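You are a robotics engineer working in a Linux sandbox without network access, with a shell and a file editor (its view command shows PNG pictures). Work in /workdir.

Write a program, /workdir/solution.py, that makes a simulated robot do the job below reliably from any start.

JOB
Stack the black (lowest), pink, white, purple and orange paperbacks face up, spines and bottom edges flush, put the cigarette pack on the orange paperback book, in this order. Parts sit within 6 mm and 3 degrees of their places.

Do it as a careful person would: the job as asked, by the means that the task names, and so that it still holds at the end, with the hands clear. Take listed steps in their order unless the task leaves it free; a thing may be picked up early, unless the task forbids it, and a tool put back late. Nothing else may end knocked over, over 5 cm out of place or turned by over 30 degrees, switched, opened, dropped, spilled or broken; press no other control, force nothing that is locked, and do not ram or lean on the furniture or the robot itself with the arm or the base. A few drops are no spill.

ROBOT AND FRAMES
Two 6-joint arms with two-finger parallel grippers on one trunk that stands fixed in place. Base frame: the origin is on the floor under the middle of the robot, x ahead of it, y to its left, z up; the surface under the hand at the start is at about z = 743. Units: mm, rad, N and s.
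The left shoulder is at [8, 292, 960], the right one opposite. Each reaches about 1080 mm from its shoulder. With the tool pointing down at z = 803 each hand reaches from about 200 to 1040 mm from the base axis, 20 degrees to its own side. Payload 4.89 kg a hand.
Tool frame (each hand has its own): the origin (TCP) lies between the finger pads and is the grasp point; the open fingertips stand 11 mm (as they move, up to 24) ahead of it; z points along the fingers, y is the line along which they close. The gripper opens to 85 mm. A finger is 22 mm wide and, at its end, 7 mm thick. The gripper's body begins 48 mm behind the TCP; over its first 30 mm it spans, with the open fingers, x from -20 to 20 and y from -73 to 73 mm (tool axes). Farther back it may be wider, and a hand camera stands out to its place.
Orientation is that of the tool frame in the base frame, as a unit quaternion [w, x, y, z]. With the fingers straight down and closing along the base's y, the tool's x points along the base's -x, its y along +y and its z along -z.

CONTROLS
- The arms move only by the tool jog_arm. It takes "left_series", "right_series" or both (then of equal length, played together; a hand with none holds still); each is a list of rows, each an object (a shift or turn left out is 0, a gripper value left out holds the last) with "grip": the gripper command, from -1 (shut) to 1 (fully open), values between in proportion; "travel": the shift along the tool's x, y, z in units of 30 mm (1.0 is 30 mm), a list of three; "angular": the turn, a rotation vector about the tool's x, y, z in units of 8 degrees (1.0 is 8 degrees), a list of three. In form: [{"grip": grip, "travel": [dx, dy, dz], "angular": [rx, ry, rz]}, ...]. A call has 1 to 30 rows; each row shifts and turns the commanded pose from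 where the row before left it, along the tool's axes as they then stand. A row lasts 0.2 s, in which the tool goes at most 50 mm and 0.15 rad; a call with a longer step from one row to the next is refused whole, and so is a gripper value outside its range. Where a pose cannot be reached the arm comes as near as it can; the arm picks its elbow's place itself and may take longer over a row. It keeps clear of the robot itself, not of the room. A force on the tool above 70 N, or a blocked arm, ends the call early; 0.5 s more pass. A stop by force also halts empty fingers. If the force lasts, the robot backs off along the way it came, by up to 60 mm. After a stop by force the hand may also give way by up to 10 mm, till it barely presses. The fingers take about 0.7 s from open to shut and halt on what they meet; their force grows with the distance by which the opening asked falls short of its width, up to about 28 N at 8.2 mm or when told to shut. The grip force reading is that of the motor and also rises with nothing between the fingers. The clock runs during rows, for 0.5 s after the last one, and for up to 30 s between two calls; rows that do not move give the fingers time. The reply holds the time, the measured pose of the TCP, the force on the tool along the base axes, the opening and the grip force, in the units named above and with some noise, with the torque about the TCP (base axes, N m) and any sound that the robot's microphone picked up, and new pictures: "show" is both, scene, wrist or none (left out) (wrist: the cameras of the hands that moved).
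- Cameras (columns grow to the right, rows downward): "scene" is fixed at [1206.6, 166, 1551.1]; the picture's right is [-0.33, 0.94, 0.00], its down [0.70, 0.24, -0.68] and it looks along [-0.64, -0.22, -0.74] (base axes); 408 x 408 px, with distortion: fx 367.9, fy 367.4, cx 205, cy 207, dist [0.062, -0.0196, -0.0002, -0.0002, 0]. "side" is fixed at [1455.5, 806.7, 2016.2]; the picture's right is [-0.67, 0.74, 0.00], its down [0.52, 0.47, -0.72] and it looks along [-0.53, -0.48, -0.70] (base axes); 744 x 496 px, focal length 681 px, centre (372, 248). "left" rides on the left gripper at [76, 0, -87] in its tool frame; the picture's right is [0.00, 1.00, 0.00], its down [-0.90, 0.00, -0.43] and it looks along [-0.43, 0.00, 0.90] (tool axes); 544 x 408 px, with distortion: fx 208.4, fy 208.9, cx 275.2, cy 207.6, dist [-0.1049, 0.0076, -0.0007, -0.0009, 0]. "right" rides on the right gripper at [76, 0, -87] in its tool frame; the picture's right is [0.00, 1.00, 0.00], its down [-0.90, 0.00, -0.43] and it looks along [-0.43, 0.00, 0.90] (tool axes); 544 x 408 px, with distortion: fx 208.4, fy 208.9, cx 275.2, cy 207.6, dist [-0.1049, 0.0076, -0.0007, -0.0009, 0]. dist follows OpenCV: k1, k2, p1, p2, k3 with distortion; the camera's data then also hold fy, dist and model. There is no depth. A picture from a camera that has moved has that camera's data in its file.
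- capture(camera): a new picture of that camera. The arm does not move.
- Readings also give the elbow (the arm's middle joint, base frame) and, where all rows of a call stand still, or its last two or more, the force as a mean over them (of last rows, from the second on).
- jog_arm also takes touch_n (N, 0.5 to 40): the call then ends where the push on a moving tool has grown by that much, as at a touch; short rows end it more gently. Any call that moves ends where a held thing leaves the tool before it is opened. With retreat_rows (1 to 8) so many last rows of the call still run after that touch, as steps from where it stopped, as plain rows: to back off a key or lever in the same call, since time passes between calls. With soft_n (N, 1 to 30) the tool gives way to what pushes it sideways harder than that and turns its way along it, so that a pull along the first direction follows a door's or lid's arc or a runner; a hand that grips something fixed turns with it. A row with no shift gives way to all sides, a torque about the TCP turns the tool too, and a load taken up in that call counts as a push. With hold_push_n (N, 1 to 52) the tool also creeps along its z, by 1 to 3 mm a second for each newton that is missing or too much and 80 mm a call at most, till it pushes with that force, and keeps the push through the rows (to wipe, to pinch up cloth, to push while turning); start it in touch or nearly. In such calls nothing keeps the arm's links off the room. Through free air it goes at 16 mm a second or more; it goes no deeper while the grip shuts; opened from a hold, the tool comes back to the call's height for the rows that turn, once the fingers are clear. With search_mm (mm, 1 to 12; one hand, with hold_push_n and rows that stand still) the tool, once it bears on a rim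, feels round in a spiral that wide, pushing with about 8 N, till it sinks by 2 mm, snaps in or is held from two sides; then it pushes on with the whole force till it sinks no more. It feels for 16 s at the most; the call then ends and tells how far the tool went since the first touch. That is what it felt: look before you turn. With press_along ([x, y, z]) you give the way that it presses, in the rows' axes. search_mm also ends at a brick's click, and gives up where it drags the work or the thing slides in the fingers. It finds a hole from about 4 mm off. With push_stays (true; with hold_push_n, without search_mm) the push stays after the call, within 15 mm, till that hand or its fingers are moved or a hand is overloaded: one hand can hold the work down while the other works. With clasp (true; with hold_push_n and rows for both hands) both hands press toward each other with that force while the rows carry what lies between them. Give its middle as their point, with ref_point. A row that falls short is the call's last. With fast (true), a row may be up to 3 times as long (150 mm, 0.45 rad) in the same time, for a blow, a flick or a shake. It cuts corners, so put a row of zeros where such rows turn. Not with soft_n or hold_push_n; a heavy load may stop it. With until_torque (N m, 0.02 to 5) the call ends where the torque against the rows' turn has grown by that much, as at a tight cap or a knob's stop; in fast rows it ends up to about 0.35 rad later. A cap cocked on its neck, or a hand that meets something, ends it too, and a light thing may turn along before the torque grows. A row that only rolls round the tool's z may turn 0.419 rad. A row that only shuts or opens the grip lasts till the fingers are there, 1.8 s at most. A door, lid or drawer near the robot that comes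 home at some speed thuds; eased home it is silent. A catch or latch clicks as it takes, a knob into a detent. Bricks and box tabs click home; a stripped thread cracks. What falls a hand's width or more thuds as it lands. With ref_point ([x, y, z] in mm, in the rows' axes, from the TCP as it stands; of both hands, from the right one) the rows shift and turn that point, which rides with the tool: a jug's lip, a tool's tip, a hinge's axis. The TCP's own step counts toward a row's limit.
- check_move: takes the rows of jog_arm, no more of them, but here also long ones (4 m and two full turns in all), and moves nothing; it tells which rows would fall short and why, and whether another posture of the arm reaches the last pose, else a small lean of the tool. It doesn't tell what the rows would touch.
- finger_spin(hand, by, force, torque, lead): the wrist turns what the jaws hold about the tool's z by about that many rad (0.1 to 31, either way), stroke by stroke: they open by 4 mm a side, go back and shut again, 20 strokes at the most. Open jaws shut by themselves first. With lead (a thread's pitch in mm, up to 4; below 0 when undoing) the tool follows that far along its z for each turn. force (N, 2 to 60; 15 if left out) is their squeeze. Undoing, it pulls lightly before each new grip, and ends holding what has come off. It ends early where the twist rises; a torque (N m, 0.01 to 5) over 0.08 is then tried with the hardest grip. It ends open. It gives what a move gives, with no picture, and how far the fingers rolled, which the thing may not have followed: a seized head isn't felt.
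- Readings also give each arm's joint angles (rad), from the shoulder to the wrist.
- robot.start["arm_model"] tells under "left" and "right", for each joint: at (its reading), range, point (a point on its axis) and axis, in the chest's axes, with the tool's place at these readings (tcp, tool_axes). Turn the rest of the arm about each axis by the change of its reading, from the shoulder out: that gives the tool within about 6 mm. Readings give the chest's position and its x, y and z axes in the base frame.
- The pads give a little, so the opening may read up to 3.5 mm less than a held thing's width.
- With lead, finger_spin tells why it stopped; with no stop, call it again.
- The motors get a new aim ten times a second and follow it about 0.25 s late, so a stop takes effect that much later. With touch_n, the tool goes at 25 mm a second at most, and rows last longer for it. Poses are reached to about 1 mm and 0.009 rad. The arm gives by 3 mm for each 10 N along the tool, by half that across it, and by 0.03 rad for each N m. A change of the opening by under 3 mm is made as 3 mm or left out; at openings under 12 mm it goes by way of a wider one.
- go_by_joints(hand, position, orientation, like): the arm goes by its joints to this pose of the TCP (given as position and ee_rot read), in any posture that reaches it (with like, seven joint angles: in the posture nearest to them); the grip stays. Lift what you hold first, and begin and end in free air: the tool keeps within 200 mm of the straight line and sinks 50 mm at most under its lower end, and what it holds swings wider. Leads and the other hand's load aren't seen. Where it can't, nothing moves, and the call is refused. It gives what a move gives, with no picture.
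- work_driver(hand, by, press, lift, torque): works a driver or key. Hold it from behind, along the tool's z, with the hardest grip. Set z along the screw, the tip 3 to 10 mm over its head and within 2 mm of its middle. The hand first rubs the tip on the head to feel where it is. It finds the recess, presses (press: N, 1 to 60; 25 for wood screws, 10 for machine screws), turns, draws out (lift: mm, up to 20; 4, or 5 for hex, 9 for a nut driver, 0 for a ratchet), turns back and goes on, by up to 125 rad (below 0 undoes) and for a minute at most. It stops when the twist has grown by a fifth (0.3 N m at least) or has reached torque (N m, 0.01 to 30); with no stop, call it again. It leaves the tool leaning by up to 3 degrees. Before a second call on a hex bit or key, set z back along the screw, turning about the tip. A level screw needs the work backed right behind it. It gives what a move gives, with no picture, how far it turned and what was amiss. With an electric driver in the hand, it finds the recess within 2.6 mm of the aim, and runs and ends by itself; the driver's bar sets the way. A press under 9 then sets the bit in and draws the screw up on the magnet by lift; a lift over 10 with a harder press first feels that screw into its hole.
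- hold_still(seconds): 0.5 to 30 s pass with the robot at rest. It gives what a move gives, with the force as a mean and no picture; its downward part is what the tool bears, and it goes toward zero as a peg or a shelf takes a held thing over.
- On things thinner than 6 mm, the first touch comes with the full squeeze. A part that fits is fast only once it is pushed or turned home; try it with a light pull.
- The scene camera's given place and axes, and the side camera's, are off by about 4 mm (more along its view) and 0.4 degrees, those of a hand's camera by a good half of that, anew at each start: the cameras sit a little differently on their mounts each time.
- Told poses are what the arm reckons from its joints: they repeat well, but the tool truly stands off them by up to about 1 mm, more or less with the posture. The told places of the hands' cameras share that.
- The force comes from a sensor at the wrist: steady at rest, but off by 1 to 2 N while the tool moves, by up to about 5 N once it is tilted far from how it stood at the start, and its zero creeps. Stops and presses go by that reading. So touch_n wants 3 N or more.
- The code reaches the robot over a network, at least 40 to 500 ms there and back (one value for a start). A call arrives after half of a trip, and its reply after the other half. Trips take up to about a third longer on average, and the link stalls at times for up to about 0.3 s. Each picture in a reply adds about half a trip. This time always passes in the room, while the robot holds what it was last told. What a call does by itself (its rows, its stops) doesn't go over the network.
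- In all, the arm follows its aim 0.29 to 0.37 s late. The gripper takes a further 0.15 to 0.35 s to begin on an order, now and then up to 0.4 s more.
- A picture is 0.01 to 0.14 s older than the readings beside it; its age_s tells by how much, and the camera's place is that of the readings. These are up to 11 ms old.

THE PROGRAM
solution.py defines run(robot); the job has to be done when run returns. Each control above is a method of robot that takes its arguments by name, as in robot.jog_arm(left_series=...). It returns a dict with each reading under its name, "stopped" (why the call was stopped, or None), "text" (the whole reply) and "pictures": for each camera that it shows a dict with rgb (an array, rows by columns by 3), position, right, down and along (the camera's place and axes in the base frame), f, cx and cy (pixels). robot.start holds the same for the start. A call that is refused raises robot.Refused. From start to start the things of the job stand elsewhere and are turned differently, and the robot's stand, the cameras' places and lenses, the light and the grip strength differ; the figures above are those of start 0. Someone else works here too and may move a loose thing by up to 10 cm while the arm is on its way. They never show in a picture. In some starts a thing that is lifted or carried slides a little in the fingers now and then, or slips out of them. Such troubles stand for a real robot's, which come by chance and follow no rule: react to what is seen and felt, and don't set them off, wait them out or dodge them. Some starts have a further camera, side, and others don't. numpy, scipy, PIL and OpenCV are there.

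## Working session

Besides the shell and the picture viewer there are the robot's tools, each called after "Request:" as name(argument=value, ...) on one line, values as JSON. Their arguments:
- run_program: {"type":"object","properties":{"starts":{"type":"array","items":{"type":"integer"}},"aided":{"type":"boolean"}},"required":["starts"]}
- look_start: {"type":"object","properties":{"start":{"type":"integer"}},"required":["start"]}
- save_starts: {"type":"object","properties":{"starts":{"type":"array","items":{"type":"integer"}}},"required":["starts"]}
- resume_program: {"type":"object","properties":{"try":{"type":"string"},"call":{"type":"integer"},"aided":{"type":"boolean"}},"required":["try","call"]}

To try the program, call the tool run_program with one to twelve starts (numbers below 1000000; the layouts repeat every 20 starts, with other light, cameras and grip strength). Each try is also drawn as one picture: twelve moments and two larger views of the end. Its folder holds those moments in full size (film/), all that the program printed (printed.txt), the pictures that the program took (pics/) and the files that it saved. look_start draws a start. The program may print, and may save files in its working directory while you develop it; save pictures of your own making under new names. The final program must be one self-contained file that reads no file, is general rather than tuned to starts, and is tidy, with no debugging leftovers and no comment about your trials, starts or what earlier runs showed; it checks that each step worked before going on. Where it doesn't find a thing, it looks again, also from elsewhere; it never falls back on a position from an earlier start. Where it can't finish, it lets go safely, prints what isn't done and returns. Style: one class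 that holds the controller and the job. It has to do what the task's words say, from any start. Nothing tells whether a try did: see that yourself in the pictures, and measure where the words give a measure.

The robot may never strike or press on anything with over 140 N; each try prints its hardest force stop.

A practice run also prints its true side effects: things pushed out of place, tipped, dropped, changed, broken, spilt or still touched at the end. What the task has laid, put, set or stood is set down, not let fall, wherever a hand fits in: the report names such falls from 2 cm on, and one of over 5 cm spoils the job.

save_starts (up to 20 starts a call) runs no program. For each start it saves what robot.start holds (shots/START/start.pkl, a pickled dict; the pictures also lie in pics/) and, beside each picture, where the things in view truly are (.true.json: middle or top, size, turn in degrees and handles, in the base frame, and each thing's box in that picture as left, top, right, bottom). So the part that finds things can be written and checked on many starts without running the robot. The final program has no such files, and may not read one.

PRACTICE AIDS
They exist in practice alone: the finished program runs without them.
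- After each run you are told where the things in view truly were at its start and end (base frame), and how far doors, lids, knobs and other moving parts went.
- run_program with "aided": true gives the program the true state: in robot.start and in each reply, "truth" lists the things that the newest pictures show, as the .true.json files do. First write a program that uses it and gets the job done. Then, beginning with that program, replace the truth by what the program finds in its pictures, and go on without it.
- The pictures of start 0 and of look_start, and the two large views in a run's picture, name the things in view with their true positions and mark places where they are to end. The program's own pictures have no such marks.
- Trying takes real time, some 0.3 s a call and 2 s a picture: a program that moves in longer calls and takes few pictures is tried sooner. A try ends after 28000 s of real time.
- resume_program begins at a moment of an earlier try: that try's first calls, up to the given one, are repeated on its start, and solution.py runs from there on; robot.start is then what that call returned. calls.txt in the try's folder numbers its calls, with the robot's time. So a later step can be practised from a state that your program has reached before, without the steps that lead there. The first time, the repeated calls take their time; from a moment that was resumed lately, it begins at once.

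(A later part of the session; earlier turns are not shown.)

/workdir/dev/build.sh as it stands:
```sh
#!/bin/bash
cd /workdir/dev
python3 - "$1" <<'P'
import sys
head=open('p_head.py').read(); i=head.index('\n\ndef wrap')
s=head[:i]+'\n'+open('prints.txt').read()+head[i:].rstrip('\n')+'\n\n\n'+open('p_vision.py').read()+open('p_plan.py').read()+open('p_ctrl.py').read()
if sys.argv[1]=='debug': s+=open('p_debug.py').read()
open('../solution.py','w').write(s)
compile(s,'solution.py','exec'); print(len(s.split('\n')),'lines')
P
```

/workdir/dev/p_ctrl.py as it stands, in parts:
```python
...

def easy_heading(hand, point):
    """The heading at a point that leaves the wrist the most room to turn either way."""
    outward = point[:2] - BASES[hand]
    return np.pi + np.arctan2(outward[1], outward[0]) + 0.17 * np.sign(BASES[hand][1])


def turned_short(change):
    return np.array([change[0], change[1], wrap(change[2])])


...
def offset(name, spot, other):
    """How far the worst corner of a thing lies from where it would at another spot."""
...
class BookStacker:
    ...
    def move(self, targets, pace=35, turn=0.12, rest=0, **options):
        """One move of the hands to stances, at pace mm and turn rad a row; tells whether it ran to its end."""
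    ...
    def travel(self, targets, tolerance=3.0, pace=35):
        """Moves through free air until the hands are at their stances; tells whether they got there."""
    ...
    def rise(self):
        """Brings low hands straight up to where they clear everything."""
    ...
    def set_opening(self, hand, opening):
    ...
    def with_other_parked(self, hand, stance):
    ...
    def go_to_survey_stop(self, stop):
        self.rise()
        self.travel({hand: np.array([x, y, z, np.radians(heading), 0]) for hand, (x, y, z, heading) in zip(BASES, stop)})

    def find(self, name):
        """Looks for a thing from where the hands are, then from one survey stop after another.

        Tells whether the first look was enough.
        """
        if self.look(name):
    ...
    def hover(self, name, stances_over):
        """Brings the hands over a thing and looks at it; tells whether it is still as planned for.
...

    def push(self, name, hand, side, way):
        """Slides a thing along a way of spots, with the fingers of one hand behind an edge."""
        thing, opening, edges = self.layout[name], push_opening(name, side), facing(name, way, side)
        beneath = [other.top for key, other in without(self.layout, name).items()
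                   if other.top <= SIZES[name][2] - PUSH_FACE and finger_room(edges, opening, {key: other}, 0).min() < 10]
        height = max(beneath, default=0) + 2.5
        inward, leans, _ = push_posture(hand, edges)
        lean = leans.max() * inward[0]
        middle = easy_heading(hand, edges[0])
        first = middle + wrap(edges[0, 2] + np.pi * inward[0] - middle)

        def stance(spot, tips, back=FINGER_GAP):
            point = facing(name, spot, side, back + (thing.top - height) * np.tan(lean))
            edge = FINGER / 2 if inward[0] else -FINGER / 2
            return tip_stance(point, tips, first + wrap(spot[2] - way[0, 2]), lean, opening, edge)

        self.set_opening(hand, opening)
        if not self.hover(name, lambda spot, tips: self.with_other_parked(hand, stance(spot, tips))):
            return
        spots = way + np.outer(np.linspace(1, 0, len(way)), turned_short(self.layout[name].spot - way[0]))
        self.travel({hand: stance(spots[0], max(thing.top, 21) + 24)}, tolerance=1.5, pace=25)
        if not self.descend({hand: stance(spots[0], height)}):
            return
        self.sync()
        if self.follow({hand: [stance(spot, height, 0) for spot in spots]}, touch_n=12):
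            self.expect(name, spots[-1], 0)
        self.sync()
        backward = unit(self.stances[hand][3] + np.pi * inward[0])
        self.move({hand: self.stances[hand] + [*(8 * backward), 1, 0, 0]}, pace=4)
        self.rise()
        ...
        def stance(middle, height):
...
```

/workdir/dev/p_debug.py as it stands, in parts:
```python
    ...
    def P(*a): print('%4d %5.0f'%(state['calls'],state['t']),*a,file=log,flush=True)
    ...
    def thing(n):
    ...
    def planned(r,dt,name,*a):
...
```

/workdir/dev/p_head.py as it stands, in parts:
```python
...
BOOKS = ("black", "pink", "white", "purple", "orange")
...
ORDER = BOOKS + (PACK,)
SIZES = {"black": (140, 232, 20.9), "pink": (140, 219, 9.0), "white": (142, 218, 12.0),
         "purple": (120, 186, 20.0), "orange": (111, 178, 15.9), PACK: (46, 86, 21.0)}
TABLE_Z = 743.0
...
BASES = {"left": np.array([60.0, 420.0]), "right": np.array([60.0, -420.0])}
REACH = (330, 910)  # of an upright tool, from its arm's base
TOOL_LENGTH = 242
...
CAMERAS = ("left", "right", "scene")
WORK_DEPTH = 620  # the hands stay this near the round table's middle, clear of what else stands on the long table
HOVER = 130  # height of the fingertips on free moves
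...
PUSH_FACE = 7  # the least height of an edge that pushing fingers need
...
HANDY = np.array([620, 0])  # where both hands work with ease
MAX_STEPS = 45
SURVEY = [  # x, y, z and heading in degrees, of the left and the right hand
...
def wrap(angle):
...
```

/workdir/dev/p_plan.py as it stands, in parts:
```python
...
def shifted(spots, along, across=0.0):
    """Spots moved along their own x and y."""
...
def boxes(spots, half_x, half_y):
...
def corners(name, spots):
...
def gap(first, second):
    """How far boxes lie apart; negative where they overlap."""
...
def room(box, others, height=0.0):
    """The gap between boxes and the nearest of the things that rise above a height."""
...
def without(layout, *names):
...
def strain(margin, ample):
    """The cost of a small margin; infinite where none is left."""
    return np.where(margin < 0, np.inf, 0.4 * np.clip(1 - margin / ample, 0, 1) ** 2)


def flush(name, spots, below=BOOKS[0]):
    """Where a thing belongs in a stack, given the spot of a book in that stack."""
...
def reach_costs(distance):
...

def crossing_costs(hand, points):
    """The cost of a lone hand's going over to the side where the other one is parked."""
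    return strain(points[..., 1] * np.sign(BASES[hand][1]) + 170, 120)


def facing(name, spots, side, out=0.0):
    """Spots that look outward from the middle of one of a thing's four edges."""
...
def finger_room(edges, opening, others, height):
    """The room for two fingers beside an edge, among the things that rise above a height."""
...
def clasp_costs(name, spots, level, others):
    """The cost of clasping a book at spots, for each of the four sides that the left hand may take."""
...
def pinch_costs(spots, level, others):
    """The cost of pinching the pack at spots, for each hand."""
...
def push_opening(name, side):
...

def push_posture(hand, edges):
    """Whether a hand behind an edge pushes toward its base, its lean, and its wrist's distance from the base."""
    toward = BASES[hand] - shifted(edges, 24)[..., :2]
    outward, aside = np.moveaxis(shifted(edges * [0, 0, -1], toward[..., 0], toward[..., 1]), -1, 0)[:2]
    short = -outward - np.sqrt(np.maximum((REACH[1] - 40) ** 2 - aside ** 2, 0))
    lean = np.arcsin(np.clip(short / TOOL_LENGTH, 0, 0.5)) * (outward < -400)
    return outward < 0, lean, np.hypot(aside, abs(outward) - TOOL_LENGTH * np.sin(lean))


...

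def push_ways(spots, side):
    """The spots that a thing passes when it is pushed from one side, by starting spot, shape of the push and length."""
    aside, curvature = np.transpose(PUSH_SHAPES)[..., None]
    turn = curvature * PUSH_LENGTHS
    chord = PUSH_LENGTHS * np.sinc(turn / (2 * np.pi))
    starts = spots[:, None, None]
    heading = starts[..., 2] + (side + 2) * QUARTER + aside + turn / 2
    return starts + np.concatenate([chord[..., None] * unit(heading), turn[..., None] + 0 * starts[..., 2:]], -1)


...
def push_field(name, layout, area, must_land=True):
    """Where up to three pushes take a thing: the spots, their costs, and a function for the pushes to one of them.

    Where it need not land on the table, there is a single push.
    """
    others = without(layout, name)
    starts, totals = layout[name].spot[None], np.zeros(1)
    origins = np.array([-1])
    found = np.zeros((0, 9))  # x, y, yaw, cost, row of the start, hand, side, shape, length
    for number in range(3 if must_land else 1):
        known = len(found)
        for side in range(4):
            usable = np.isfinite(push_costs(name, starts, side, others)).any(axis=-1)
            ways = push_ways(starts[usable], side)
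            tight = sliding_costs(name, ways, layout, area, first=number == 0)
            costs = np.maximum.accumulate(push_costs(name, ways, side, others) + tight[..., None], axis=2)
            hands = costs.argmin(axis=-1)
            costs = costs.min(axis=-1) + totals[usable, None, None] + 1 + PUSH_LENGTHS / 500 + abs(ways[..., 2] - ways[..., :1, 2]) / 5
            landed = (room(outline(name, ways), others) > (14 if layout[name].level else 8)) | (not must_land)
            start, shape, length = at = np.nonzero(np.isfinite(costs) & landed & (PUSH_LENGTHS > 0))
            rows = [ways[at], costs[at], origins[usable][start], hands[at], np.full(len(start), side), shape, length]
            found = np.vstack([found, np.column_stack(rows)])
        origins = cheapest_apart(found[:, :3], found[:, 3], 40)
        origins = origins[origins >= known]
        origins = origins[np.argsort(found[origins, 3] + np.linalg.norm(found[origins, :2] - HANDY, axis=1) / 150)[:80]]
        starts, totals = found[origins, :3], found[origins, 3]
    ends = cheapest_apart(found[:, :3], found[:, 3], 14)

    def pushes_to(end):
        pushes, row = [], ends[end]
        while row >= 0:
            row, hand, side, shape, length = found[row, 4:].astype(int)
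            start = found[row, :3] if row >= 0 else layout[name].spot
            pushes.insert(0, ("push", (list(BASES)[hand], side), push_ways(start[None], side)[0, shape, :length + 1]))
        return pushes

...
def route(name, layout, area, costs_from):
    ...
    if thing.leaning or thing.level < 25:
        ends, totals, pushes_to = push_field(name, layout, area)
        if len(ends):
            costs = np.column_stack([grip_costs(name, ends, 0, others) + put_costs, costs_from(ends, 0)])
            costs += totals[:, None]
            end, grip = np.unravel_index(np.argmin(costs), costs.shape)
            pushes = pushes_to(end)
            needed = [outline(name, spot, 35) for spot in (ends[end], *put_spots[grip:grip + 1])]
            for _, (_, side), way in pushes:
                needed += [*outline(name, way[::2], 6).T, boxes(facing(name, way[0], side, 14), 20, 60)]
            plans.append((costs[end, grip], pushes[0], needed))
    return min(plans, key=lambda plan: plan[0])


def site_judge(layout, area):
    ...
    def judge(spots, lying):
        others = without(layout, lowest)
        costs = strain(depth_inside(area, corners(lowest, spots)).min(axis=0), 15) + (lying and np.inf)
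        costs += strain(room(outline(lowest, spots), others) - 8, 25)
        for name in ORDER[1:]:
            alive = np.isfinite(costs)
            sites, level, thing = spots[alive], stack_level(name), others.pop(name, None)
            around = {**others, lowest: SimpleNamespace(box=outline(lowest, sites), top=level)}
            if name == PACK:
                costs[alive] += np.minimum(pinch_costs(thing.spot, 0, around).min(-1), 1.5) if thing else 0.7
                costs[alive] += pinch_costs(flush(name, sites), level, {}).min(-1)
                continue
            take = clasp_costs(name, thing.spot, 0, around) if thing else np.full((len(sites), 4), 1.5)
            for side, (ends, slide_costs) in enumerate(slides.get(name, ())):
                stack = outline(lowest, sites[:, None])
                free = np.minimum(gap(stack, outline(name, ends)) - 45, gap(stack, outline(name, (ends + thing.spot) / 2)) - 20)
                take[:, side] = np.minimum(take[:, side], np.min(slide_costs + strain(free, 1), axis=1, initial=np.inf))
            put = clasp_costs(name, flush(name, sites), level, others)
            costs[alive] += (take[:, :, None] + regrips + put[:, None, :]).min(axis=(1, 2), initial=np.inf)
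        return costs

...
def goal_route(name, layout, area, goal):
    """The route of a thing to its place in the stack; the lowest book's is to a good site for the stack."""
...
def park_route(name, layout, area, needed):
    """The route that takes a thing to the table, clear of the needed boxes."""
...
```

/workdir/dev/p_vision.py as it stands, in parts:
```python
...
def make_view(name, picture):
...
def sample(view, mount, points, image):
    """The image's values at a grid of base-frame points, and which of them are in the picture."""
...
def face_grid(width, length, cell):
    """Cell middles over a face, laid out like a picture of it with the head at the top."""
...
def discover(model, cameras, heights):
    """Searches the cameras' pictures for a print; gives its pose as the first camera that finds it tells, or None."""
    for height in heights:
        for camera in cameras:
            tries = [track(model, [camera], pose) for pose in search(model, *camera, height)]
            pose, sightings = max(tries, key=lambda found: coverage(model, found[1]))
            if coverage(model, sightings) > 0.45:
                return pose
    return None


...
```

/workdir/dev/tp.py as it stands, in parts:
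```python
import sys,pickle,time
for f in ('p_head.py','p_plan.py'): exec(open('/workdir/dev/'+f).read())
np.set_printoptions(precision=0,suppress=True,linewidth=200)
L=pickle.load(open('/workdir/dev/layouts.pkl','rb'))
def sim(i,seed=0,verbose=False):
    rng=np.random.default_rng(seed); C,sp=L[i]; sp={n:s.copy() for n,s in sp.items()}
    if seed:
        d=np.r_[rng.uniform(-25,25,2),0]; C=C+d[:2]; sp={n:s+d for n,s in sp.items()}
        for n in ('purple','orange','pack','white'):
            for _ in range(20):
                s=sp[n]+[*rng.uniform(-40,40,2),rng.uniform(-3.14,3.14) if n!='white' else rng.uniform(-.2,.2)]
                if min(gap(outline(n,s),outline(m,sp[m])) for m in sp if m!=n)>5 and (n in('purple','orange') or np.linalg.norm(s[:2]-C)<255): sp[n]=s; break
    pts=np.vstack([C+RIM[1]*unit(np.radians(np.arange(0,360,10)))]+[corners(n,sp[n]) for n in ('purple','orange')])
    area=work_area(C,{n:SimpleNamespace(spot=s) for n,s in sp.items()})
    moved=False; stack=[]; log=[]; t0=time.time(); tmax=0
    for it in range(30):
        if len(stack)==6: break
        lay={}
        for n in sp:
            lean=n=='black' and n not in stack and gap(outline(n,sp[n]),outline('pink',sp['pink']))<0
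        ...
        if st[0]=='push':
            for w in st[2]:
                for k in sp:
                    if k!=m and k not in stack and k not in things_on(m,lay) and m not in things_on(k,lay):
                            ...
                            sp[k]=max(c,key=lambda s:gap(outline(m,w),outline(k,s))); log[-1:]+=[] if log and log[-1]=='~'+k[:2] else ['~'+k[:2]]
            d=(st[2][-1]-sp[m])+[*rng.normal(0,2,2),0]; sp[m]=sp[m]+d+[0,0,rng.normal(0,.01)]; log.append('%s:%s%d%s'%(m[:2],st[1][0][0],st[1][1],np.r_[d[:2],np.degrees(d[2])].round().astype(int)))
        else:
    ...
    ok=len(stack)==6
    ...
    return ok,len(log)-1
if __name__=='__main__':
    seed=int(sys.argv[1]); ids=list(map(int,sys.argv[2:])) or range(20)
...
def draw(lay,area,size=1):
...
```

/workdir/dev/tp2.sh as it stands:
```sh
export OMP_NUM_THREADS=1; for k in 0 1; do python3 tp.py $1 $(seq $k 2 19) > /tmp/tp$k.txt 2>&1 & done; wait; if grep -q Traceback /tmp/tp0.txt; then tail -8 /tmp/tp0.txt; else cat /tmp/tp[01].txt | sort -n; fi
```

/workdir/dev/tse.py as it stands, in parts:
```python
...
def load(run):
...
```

View /workdir/start0/pics/000_side.png

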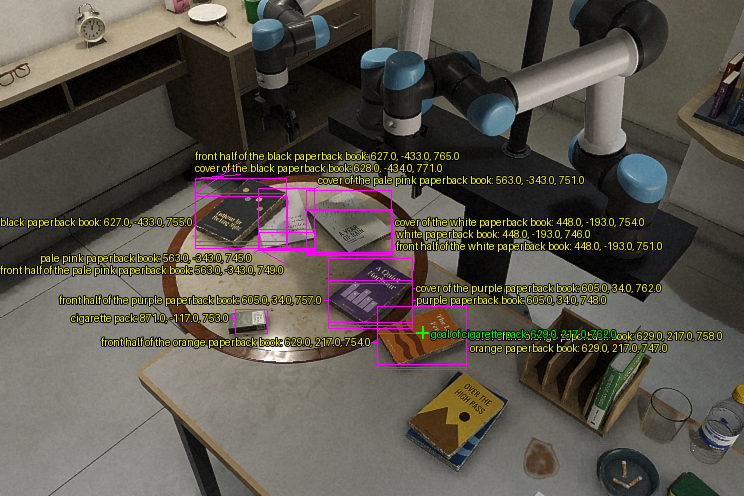

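```bash
cd /workdir/dev && python3 - <<'P'
s=open('p_plan.py').read()
s=s.replace('''    return np.where(margin < 0, np.inf, 0.4 * np.clip(1 - margin / ample, 0, 1) ** 2)
''','''    lack = np.clip(1 - margin / ample, 0, 1) ** 2
    return np.where(margin < 0, np.inf, 0.4 * lack + 0.6 * (lack * lack) ** 2)
''')
a=s.index('def push_posture'); b=s.index('def push_ways')
s=s[:a]+'''def push_lean(hand, edges):
    """How far a hand behind an edge has to lean over the thing, and its wrist's distance from the arm's base."""
    toward = BASES[hand] - shifted(edges, 24)[..., :2]
    outward, aside = np.moveaxis(shifted(edges * [0, 0, -1], toward[..., 0], toward[..., 1]), -1, 0)[:2]
    short = -outward - np.sqrt(np.maximum((REACH[1] - 40) ** 2 - aside ** 2, 0))
    lean = np.arcsin(np.clip(short / TOOL_LENGTH, 0, 0.5)) * (outward < -400)
    return lean, np.hypot(aside, abs(outward) - TOOL_LENGTH * np.sin(lean))


def push_costs(name, spots, side, others):
    """The cost of pushing a thing at spots from a side, for each posture; the fingers may stand over thinner things."""
    edges, costs = facing(name, spots, side), []
    free = np.minimum(finger_room(edges, push_opening(name, side), others, SIZES[name][2] - PUSH_FACE),
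                      room(boxes(shifted(edges, 14), 26, 76), others, 30))
    behind, ahead, low_ahead = (
        strain(np.minimum(free, room(boxes(shifted(edges, camera), 40, 30), others, height)) - 4, 15)
        for camera, height in ((90, 75), (-75, 75), (-75, 24)))
    for hand in BASES:
        lean, distance = push_lean(hand, edges)
        twist = np.degrees(abs(wrap(edges[..., 2] - easy_heading(hand, edges))))
        cost = reach_costs(distance) + crossing_costs(hand, edges)
        costs += [cost + strain(150 - twist, 80) + np.where(lean > 0, np.inf, behind),
                  cost + strain(twist - 30, 80) + np.where(lean > 0.1, low_ahead, ahead)]
    return np.stack(costs, -1)


'''+s[b:]
s=s.replace('''def crossing_costs(''','''def easy_heading(hand, points):
    """The heading at points that leaves the wrist the most room to turn either way."""
    outward = points[..., :2] - BASES[hand]
    return np.pi + np.arctan2(outward[..., 1], outward[..., 0]) + 0.17 * np.sign(BASES[hand][1])


def crossing_costs(''')
s=s.replace("row of the start, hand, side","row of the start, posture, side")
s=s.replace("hands = costs.argmin(axis=-1)","postures = costs.argmin(axis=-1)").replace("hands[at]","postures[at]")
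s=s.replace("row, hand, side, shape, length = found","row, posture, side, shape, length = found")
s=s.replace('''            pushes.insert(0, ("push", (list(BASES)[hand], side), push_ways(start[None], side)[0, shape, :length + 1]))''',
'''            way = push_ways(start[None], side)[0, shape, :length + 1]
            pushes.insert(0, ("push", (*PUSH_POSTURES[posture], side), way))''')
s=s.replace("for _, (_, side), way in pushes","for _, (*_, side), way in pushes")
open('p_plan.py','w').write(s)
h=open('p_head.py').read()
h=h.replace("BRUSH =","PUSH_POSTURES = [(hand, inward) for hand in BASES for inward in (False, True)]  # inward: camera over the thing\nBRUSH =")
open('p_head.py','w').write(h)
c=open('p_ctrl.py').read()
a=c.index('def easy_heading'); b=c.index('def turned_short')
c=c[:a]+c[b:]
c=c.replace("def push(self, name, hand, side, way):","def push(self, name, hand, inward, side, way):")
c=c.replace('''        inward, leans, _ = push_posture(hand, edges)
        lean = leans.max() * inward[0]
''','''        lean = push_lean(hand, edges)[0].max()
''').replace("inward[0]","inward")
c=c.replace('''        self.set_opening(hand, opening)
        if not self.hover(name, lambda spot, tips: self.with_other_parked(hand, stance(spot, tips))):
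''','''        self.set_opening(hand, opening)
        if not self.hover(name, lambda spot, tips: self.with_other_parked(hand, stance(spot, tips, -60 * inward))):
''')
c=c.replace('''        self.travel({hand: stance(spots[0], max(thing.top, 21) + 24)}, tolerance=1.5, pace=25)
''','''        if inward:
            self.move({hand: stance(spots[0], HOVER - 20)})
        self.travel({hand: stance(spots[0], max(thing.top, 21) + 24)}, tolerance=1.5, pace=25)
''')
c=c.replace('''        self.rise()
        self.travel(stances_over(planned.spot, HOVER + planned.level / 2), tolerance=10)
        if not self.find(name):
            return False
        seen = self.layout[name]
        return (offset(name, seen.spot, planned.spot) < 9 and abs(seen.level - planned.level) < 4
                and seen.leaning == planned.leaning and self.stack == stack)
''','''        stances = stances_over(planned.spot, HOVER + planned.level / 4)
        self.rise()
        self.travel(stances, tolerance=10)
        stayed = self.find(name)
        seen = self.layout[name]
        unchanged = (offset(name, seen.spot, planned.spot) < 9 and abs(seen.level - planned.level) < 4
                     and seen.leaning == planned.leaning and self.stack == stack)
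        if unchanged and not stayed:
            self.travel(stances, tolerance=10)
        return unchanged
''')
open('p_ctrl.py','w').write(c)
t=open('tp.py').read()
t=t.replace("st[1][0][0],st[1][1]","st[1][0][0]+'oi'[st[1][1]],st[1][2]")
open('tp.py','w').write(t)
P
(bash tp2.sh 0 > /tmp/s0.txt; bash tp2.sh 1 > /tmp/s1.txt) ; cut -c1-250 /tmp/s0.txt /tmp/s1.txt
```

```text
Still running in the background as job /tmp/bash_jobs.1000/7914f06ab50d (pid 4553).
```

```bash
cut -c1-250 /tmp/s0.txt; cat /tmp/tp0.txt /tmp/tp1.txt | cut -c1-250; uptime
```

```text
0 0 OK 8 14s/5s pa:C1[800  80] bl:ro1[263 161  45] bl:ri2[-151  148    0] site[ 739 -125  144] pi:S3(-31>-35) wh:S3(-13>-35) pu:S0(2>54) or:S0(-22>54) pa:S0[ 763 -115]
1 0 OK 9 23s/7s pa:C0[840 180] bl:ro1[199 143  58] bl:C3(-17>44) site[760 -39 225] pi:S3(-26>44) wh:S3(-19>44) pu:S2(5>-45) or:li2[  0 -17  -2] or:S2(0>-45) pa:S0[755 -13]
2 0 OK 11 18s/5s bl:ro1[160 103  45] bl:ri3[ -37 -115   17] bl:ri1[  5 121  17] site[ 856 -132  187] pi:S3(-22>7) wh:S3(-14>7) pu:C0(-12>29) pu:S3(-60>7) or:li2[-55 -51   0] or:S3(36>7) pa:C0[760  60] pa:S1[ 868 -108]
3 0 OK 9 12s/4s bl:ro1[225  94  58] bl:ri2[-51  30  14] site[ 792 -120  164] pi:S3(-39>-16) wh:S3(-29>-16) pu:C0(0>29) pu:S3(-60>-16) or:S3(-54>-16) pa:C0[740  80] pa:S1[ 812 -103]
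4 0 OK 13 34s/8s bl:ro1[133  14  31] pu:ro3[ 2 44  6] bl:ri3[-50 -27  14] bl:ro1[103 189  52] site[ 781 -208  184] pi:S3(-42>4) wh:ro0[ 55 -18   0] wh:S3(-23>4) pu:C1(1>45) pu:C0(-45>45) pu:S3(-45>4) or:li0[ -15 -177   41] or:S3(-67>4) pa:S1[ 794 -18
5 0 OK 8 13s/5s pa:C0[840 200] bl:ro2[ 76 254 -39] site[767 -39  54] pi:S0(53>-35) wh:S0(62>-35) pu:S0(-14>-35) or:li0[-22 -92   0] or:S0(-7>-35) pa:S0[776 -64]
6 0 OK 24 89s/29s pa:li0[-51 -32   0] pa:li3[-59 167 -26] bl:ro1[162 -25 -38] pi:ro1[104 104   0] pi:ro1[ 54 104  17] wh:li2[-79  43 -21] wh:li2[-8 14  0] pa:C0[640 -80] pa:C0[720 100] bl:ri3[-206  149    0] site[ 710 -103   53] pu:li2[ 3 60 -9] ~or 
7 0 OK 8 14s/5s pa:C0[840 280] bl:ro2[123 236 -39] site[780  -1  43] pi:S0(42>-46) wh:S0(67>-46) pu:S0(4>-46) or:li2[-131 -269   72] or:S1(-72>43) pa:S0[785 -28]
8 0 OK 9 21s/9s bl:ro1[135 113  41] bl:ri2[-41  17  10] site[ 761 -156  169] pi:S3(-13>-10) wh:S3(-22>-10) pu:C0(-3>45) pu:S3(-45>-10) or:li3[  4 -61   0] or:S3(-1>-10) pa:S0[ 779 -136]
9 0 OK 10 23s/7s bl:ro1[156  83  41] pi:ri3[ -35 -131   19] bl:ri2[-179  159    0] site[ 760 -123  146] pi:ri2[-76  16   0] pi:S3(-5>-33) wh:S3(-31>-33) pu:S0(12>56) or:lo0[126 -44 -31] or:S3(-43>-33) pa:S0[ 784 -113]
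9 9.2
10 0 OK 11 28s/7s pu:C1(-6>-29) bl:ro1[249 107  65] bl:ri2[-83  34  13] bl:C3(-13>44) site[580  59 225] pi:S3(-42>44) wh:S3(-26>44) pu:C1(-29>-45) pu:S2(44>-45) or:li2[ -5 -43   0] or:S2(0>-45) pa:S0[574  85]
10 11.6
11 0 OK 12 28s/8s pa:C1[440  60] bl:ro1[227 170  69] bl:ri2[-73  16  17] site[ 818 -181  186] pi:S3(-29>6) wh:ro0[ 57 -16   0] wh:S3(-24>6) pu:S3(36>6) or:lo2[13  6  0] or:li0[-64 -35  17] or:C0(-43>29) or:S3(-60>6) pa:S1[ 830 -157]
12 0 OK 11 21s/8s pa:C1[540 -40] bl:ro1[180 234  72] site[ 837 -122  186] pi:S3(-16>5) wh:ro0[148 -75 -24] wh:S3(-39>5) pu:C0(-12>45) pu:S3(-45>5) or:lo2[ 176 -126  -52] or:C2(21>-29) or:S3(60>5) pa:S1[849 -98]
13 0 FAIL 7 135s/63s pu:li1[ 4 59 14] pu:lo0[126  47  19] wh:ro1[139 138 -28] wh:li2[-55 167 -41] bl:ri2[-179  252   45] pi:ro1[22 37 -6] pi:ro0[ 27 -13  -7] FAIL black
14 0 OK 11 16s/6s bl:ro1[223 173  69] bl:ri2[-89  10  21] site[ 814 -206  191] pi:S3(-29>10) wh:S3(-19>10) pu:C1(4>45) pu:C0(-45>45) pu:S3(-45>10) or:li0[  13 -133   31] or:S3(-60>10) pa:li3[-70  19   0] pa:S1[ 824 -181]
15 0 OK 12 30s/8s bl:ro1[160  75  41] wh:C3(-24>-60) pi:C3(-27>-14) bl:ri2[-162   70   26] site[ 774 -123  169] pi:S3(-14>-11) wh:S3(-60>-11) pu:li1[-149   18  -34] pu:S3(57>-11) or:li3[-10 -44   0] or:S3(-7>-11) pa:li3[-59  66  21] pa:S0[ 792 -103]
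16 0 OK 10 21s/5s bl:ro1[172  40  41] bl:ro1[11  9  0] bl:ri2[-14  27   0] bl:C0(41>45) site[679 -20 135] pi:S3(-39>-45) wh:S0(49>45) pu:S0(-17>45) or:li2[ -19 -160  -38] or:S3(57>-45) pa:S1[705 -15]
17 0 OK 9 15s/5s bl:ro1[224 126  62] bl:ri2[-55  22  14] site[ 762 -167  172] pi:S3(-34>-7) wh:S3(-21>-7) pu:C0(4>29) pu:S3(-60>-7) or:C2(-2>-29) or:S3(60>-7) pa:S1[ 779 -147]
18 0 OK 8 11s/4s bl:ro1[149  69  24] bl:C0(37>-30) site[780 -20  60] pi:C3(-26>-60) pi:S0(29>-30) wh:S0(67>-30) pu:S0(-9>-30) or:S1(-67>59) pa:S0[792 -44]
19 0 OK 8 17s/6s bl:ro1[197  93  52] bl:ri2[-37  24  -6] site[ 743 -123  143] pi:S3(-32>-37) wh:S3(-16>-37) pu:S0(12>52) or:li0[-24 -88  13] or:S0(-6>52) pa:S1[ 768 -114]
0 1 OK 8 13s/5s wh:C3(-20>-29) bl:ri2[-159  261   45] site[ 469 -149  143] pi:S3(-31>-36) wh:S3(-29>-36) pu:lo1[ 52 -30  14] pu:S0(-17>53) or:S0(-28>53) pa:S1[ 494 -140]
2 1 OK 13 24s/6s pu:C1(10>-29) bl:ro1[118  58  31] bl:C0(48>29) site[701 141 120] pi:S3(-22>-60) wh:S3(-8>-60) <purple moved [-13. -74.]> pu:C1(-18>45) pu:S0(-45>29) or:lo0[72 -5  0] or:li2[-89 -20   0] or:li3[ 16 -72   0] or:S3(4>-60) pa:S0[728 139]
4 1 OK 7 10s/6s bl:ro2[ 95 246 -39] site[ 690 -115   49] pi:S0(47>-40) wh:S0(58>-40) pu:S1(-72>49) <orange moved [ 13. -72.]> or:S1(43>49) pa:S1[ 698 -141]
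6 1 OK 17 33s/7s pa:li2[-99 202   0] bl:ro1[162 -25 -38] pi:C3(-37>-14) bl:ri3[-169  102    0] site[ 747 -128   52] wh:li3[ -6 -10   0] wh:ri3[-74 -77   0] pa:C0[560 120] pi:lo1[ 27  85 -21] <pink moved [-35. -80.]> pi:lo1[ 46  77 -13] pi:li3[-83 -86
8 1 OK 8 13s/5s bl:ro1[134 116  41] bl:ri2[-32   9   4] site[ 769 -138  163] pi:S3(-13>-17) wh:S3(-28>-17) pu:S3(-1>-17) or:C2(12>-29) or:S3(60>-17) pa:S0[ 790 -121]
10 1 OK 10 31s/7s pa:C0[840 160] bl:ro1[262 132  72] bl:ri2[-68  26  17] bl:C3(-4>44) site[760 -60 225] pi:S3(-42>44) wh:S3(-19>44) pu:S2(15>-45) or:li2[-39 -63  17] or:S2(-16>-45) pa:S0[754 -34]
12 1 FAIL 3 60s/34s bl:ro1[188  56   0] pi:C3(-16>-29) wh:ro1[ -4 151  21] FAIL black
14 1 FAIL 9 18s/7s bl:ro1[221 173  69] bl:ri2[-87   8  13] site[ 815 -185  181] pi:S3(-29>1) wh:S3(-27>1) pu:C2(27>-29) pu:S3(60>1) or:li0[ -58 -223   55] or:S3(-70>1) FAIL pack
16 1 OK 11 24s/8s bl:ro1[133  19  31] bl:C0(30>-45) site[740  80  45] pi:S0(49>-45) wh:S0(55>-45) pu:li0[-59  -6 -14] pu:S1(-7>45) or:li2[ -34 -216   52] <orange moved [ 46. -59.]> or:C2(26>44) or:S1(-45>45) pa:S1[745  54]
18 1 FAIL 12 20s/7s bl:ro1[208 153  62] bl:ri2[-58  16  14] site[818 -90 178] pi:S3(-26>-1) wh:S3(-16>-1) pu:C1(13>45) pu:C0(-45>45) pu:S3(-45>-1) or:li2[ -58 -151  -38] or:S3(41>-1) pa:C0[740  80] <pack moved [-35. -80.]> FAIL pack
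7 9.8
1 1 OK 10 22s/8s bl:ro1[132  16 -31] bl:ro2[ 24  69 -11] site[ 735 -175   63] pi:C3(-26>-60) pi:S0(29>-27) wh:S0(65>-27) pu:li0[-87 -23   0] pu:S1(6>62) or:li1[ 19 -41   0] or:S1(16>62) pa:S1[ 748 -198]
3 1 OK 11 29s/8s bl:ro1[131  24  31] bl:ri3[-63 -46  11] bl:ro1[ 95 136  38] site[ 781 -108  170] pi:S3(-39>-9) <white moved [ 46. -59.]> wh:S3(-32>-9) pu:lo0[45 -4  0] pu:S3(2>-9) or:li2[-48 -55 -17] or:S3(32>-9) pa:S0[800 -89]
5 1 OK 10 31s/10s bl:ro1[156  43  38] pi:C3(-36>-29) bl:ri2[-187  120   32] site[ 661 -108  165] pi:S3(-29>-15) wh:S3(-33>-15) pu:li2[-29   5  -7] pu:S3(-21>-15) or:li3[  1 -90 -13] or:S3(-6>-15) pa:S0[681 -90]
7 1 OK 10 15s/5s pa:C0[840 280] bl:ro2[121 238 -39] site[779  23  44] pi:S0(42>-46) wh:S0(58>-46) <purple moved [ 13. -72.]> pu:li0[-67 -29   0] pu:S1(30>43) or:li3[-105 -251  -65] or:S0(26>-46) pa:S0[784  -3]
 17:59:44 up  5:04,  0 users,  load average: 1.07, 1.31, 1.27
```

```bash
cd /workdir/dev && cat > df3.py <<'P'
exec(open('tp.py').read().replace("if __name__=='__main__':","if 0:"))
ims=[]; P=lambda p:np.int32(np.stack([p[...,0]-350,550-p[...,1]],-1))
for f in sys.argv[1:]:
    n,lay,area=pickle.load(open('/tmp/fail_%s.pkl'%f,'rb'))
    im=draw(lay,area); ends,tot,to=push_field(n,lay,area)
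    for e,t in zip(ends,tot): cv2.circle(im,tuple(map(int,P(e))),1,(0,0,255) if t<2.2 else (255,0,0),-1)
    cv2.putText(im,f+' '+n,(10,60),0,1.5,(0,0,255),3); ims.append(cv2.resize(im,None,fx=.6,fy=.6,interpolation=cv2.INTER_AREA))
    print(f,n,{k:np.r_[t.spot[:2],np.degrees(t.spot[2])].round() for k,t in lay.items() if k!='wall'})
cv2.imwrite('m.png',np.hstack(ims))
P
python3 df3.py 13_0 12_1 14_1 18_1
```

```text
13_0 black {'black': array([645., -70., 146.]), 'pink': array([ 804., -210.,  138.]), 'white': array([647., 215.,  79.]), 'purple': array([904., 185., 211.]), 'orange': array([ 754.,  348., -102.]), 'pack': array([951.,  58., 115.])}
12_1 black {'black': array([ 846., -278.,  114.]), 'pink': array([700., -40., 150.]), 'white': array([412.,   2., 192.]), 'purple': array([552., 133.,  10.]), 'orange': array([523., 364., -50.]), 'pack': array([842., -91., 141.])}
14_1 pack {'black': array([ 815., -185.,  181.]), 'pink': array([ 814., -179.,  181.]), 'white': array([ 814., -177.,  181.]), 'purple': array([ 825., -163.,  181.]), 'orange': array([ 829., -159.,  181.]), 'pack': array([877.,  -8., 173.])}
18_1 pack {'black': array([818., -90., 178.]), 'pink': array([819., -86., 178.]), 'white': array([817., -83., 178.]), 'purple': array([830., -68., 178.]), 'orange': array([834., -64., 178.]), 'pack': array([705.,  -0.,  25.])}
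```

View /workdir/dev/m.png

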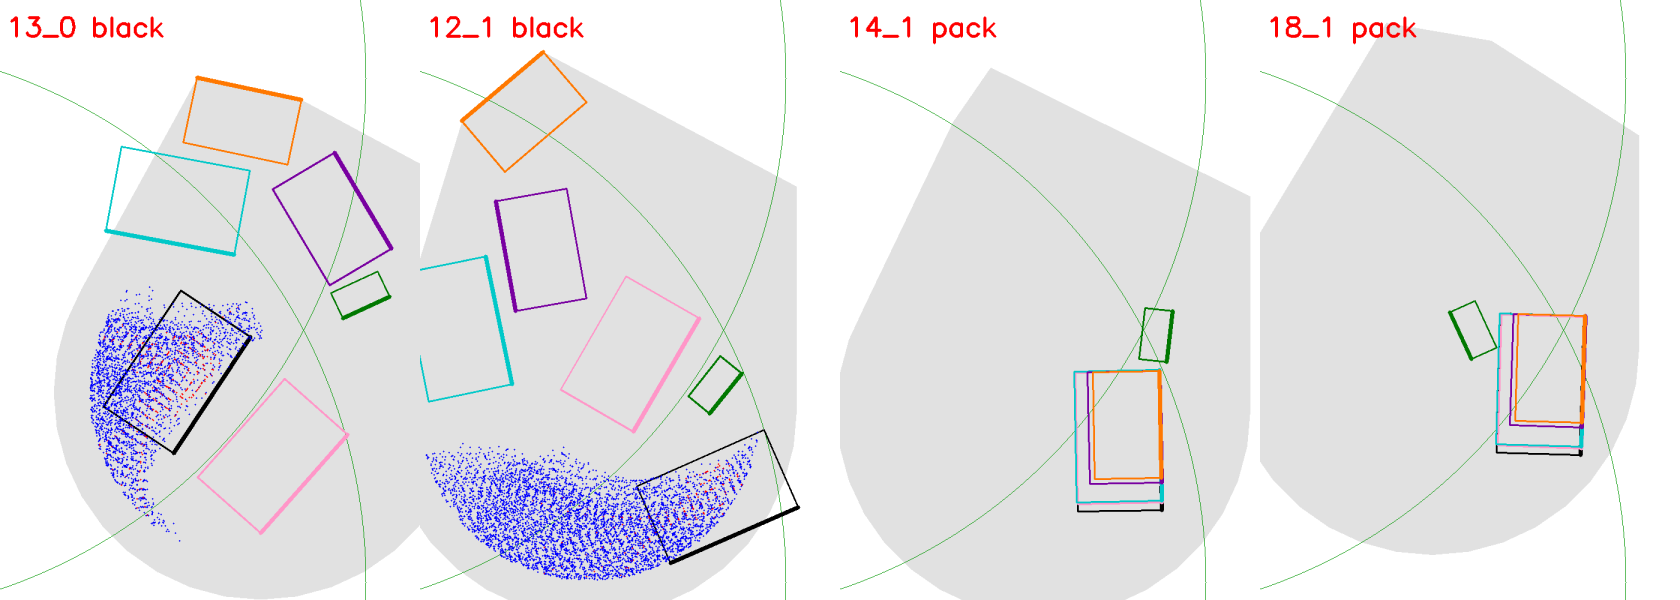

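```bash
cd /workdir/dev && cat > df4.py <<'P'
exec(open('tp.py').read().replace("if __name__=='__main__':","if 0:"))
for f in sys.argv[1:]:
    n,lay,area=pickle.load(open('/tmp/fail_%s.pkl'%f,'rb'))
    rest=without(lay,'black')
    for name in BOOKS[1:]:
        d=clasp_costs(name,rest[name].spot,0,without(rest,name))
        ends,costs,_=push_field(name,rest,area); c=costs[:,None]+clasp_costs(name,ends,0,without(rest,name))
        print(f,name,d.round(1).tolist(),len(ends),np.isfinite(c).sum(0)); rest=without(rest,name)
    for bl in [()]+[*combinations([k for k in ORDER if k!=n],1)]:
        c,st,need=goal_route(n,without(lay,*bl),area,None); print(bl,c,st and (st[0],st[1],st[2][-1]),bl and np.isfinite(c) and park_route(bl[0],lay,area,need)[0])
P
python3 df4.py 13_0 12_1; cut -c1-250 /tmp/s1.txt | grep -E "FAIL|^(9|11|13|15|17|19) "
```

```text
13_0 pink [0.6, inf, inf, inf] 14041 [5451 1158  712 6165]
13_0 white [inf, inf, inf, inf] 8 [0 0 0 0]
13_0 purple [inf, inf, inf, inf] 13921 [1774  425 5935 9598]
13_0 orange [inf, inf, inf, inf] 18028 [ 249 4266 9706 7294]
() inf None ()
('pink',) inf None False
('white',) 8.228663582197976 ('push', ('right', True, np.int64(3)), array([ 608., -117.,    2.])) 0.10840555807117414
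('purple',) 8.32098365188764 ('push', ('right', True, np.int64(3)), array([ 622., -108.,    2.])) 2.1088146241911345
('orange',) 6.539506277749324 ('push', ('right', True, np.int64(3)), array([ 622., -108.,    2.])) 1.6112473607063293
('pack',) inf None False
12_1 pink [0.5, inf, inf, 0.0] 8996 [2233  116  187 5541]
12_1 white [inf, inf, inf, 0.0] 10722 [ 819  187 3608 7928]
12_1 purple [inf, 0.0, inf, inf] 19725 [ 6525 15439  4020   346]
12_1 orange [inf, inf, inf, inf] 0 [0 0 0 0]
() inf None ()
('pink',) inf None False
('white',) inf None False
('purple',) inf None False
('orange',) 5.688195048761804 ('push', ('right', True, np.int64(3)), array([ 553., -290.,    1.])) 0.16642916870681365
('pack',) inf None False
```

```bash
cd /workdir/dev && cat > ortho.py <<'P'
import sys,pickle
for f in ('p_head.py','p_vision.py'): exec(open('/workdir/dev/'+f).read())
L=pickle.load(open('layouts.pkl','rb')); ims=[]
for i in range(20):
    s=pickle.load(open(f'../shots/{i}/start.pkl','rb')); p=s['pictures']
    if 'side' not in p: continue
    v=make_view('side',p['side']); C=L[i][0]
    g=face_grid(900,800,2)+[C[0],C[1]+600]
    im,ins=sample(v,np.zeros(6),np.dstack([g,np.full(g.shape[:2],TABLE_Z)]),v.rgb); im=np.ascontiguousarray(np.clip(im*1.2,0,255).astype('u1')[...,::-1])
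    for y in range(300,1000,100): cv2.line(im,(0,200-(y-600)//2),(450,200-(y-600)//2),(0,255,0),1); cv2.putText(im,str(y),(0,200-(y-600)//2),0,.4,(0,255,0))
    for x in range(-400,500,100): cv2.line(im,(225+x//2,0),(225+x//2,400),(0,255,0) if x else (0,0,255),1)
    cv2.putText(im,str(i),(400,390),0,.8,(0,0,255),2); ims.append(im)
print(len(ims)); ims=ims[:8]; ims+=[ims[0]*0]*(8-len(ims))
cv2.imwrite('m.png',np.vstack([np.hstack(ims[:4]),np.hstack(ims[4:8])]))
P
python3 ortho.py
```

```text
20
```

View /workdir/dev/m.png

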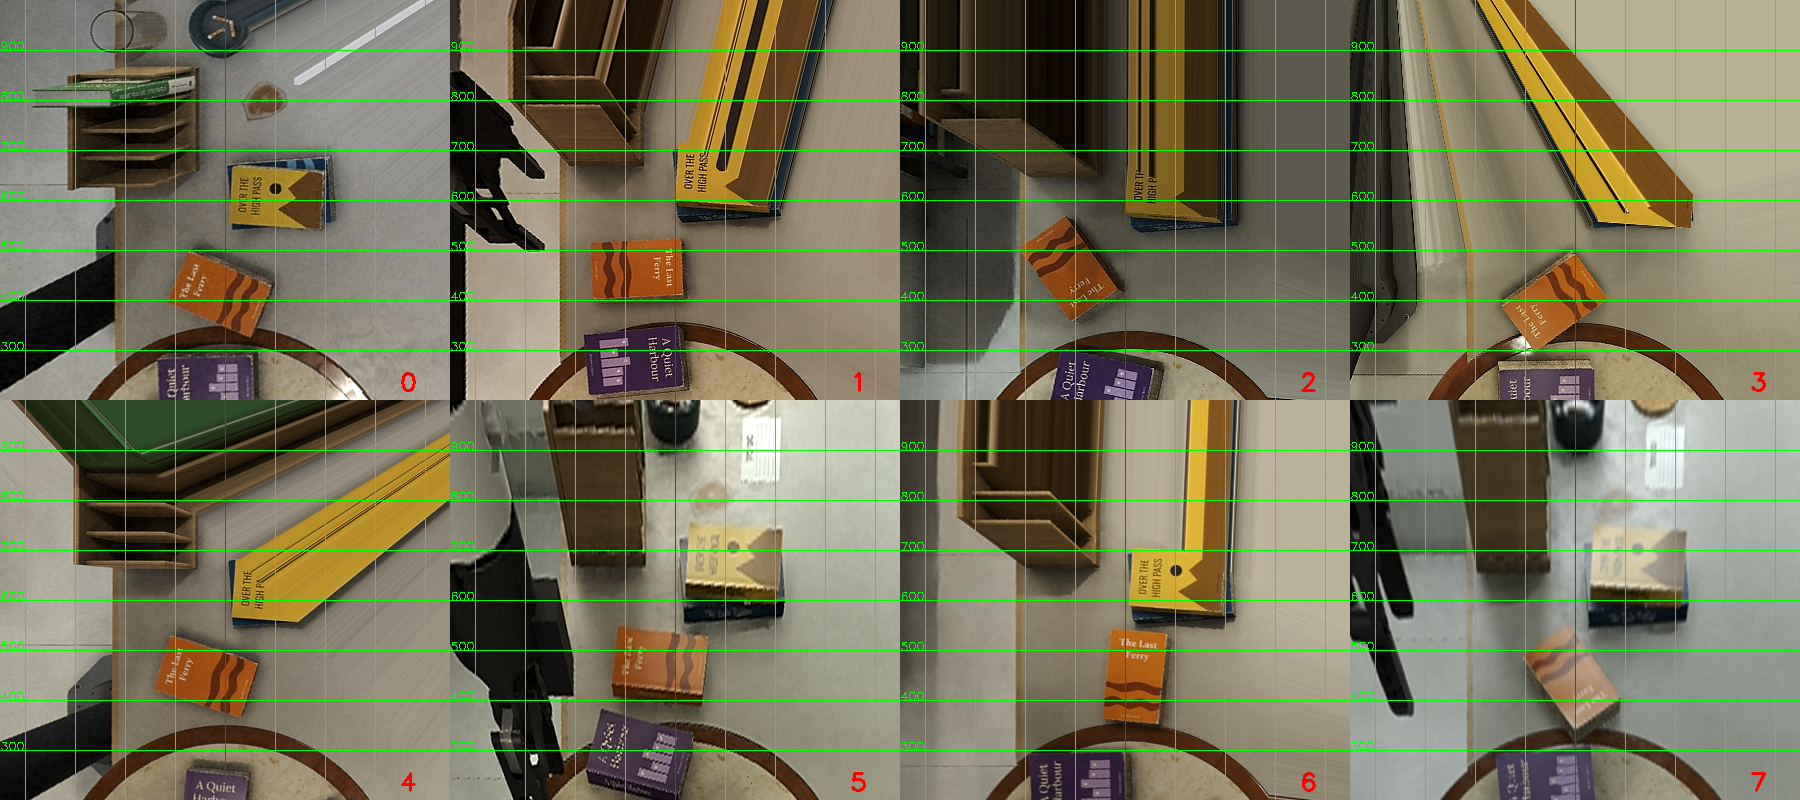

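```bash
cd /workdir/dev && pkill -f tp.py; pkill -f tp2.sh; python3 - <<'P'
s=open('p_plan.py').read()
s=s.replace('''                costs[alive] += np.minimum(pinch_costs(thing.spot, 0, around).min(-1), 1.5) if thing else 0.7
                costs[alive] += pinch_costs(flush(name, sites), level, {}).min(-1)
                continue
''','''                costs[alive] += pinch_costs(flush(name, sites), level, {}).min(-1)
                if thing:
                    hemmed_in = gap(around[lowest].box, thing.box) < 110
                    costs[alive] += np.minimum(pinch_costs(thing.spot, 0, around).min(-1), 1.5 + DOUBTFUL * hemmed_in)
                else:
                    costs[alive] += 0.7
                continue
''')
s=s.replace('''            costs[alive] += (take[:, :, None] + regrips + put[:, None, :]).min(axis=(1, 2), initial=np.inf)
''','''            take = np.minimum(take, 1.5 + DOUBTFUL)
            costs[alive] += (take[:, :, None] + regrips + put[:, None, :]).min(axis=(1, 2), initial=np.inf)
''')
open('p_plan.py','w').write(s)
h=open('p_head.py').read()
h=h.replace("WORK_DEPTH = 620","WORK_DEPTH = 645").replace("MAX_STEPS =","DOUBTFUL = 5  # the extra cost of leaving a thing where no way to take it is seen yet\nMAX_STEPS =")
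open('p_head.py','w').write(h)
c=open('p_ctrl.py').read()
c=c.replace('''        if inward:
            self.move({hand: stance(spots[0], HOVER - 20)})
''','')
open('p_ctrl.py','w').write(c)
t=open('tp.py').read()
t=t.replace("(n in('purple','orange') or np.linalg.norm(s[:2]-C)<255)","(n=='purple' or (n=='orange' and s[1]-C[1]<475 and (corners(n,s)-C)[:,0].min()>-215) or np.linalg.norm(s[:2]-C)<255)")
t=t.replace("rng=np.random.default_rng(seed)","rng=np.random.default_rng(seed*100+i)")
open('tp.py','w').write(t)
P
bash build.sh debug; (for s in 0 1 2 3; do bash tp2.sh $s > /tmp/s$s.txt; done) > /dev/null 2>&1 &
echo started
```

```text
1499 lines
started
```

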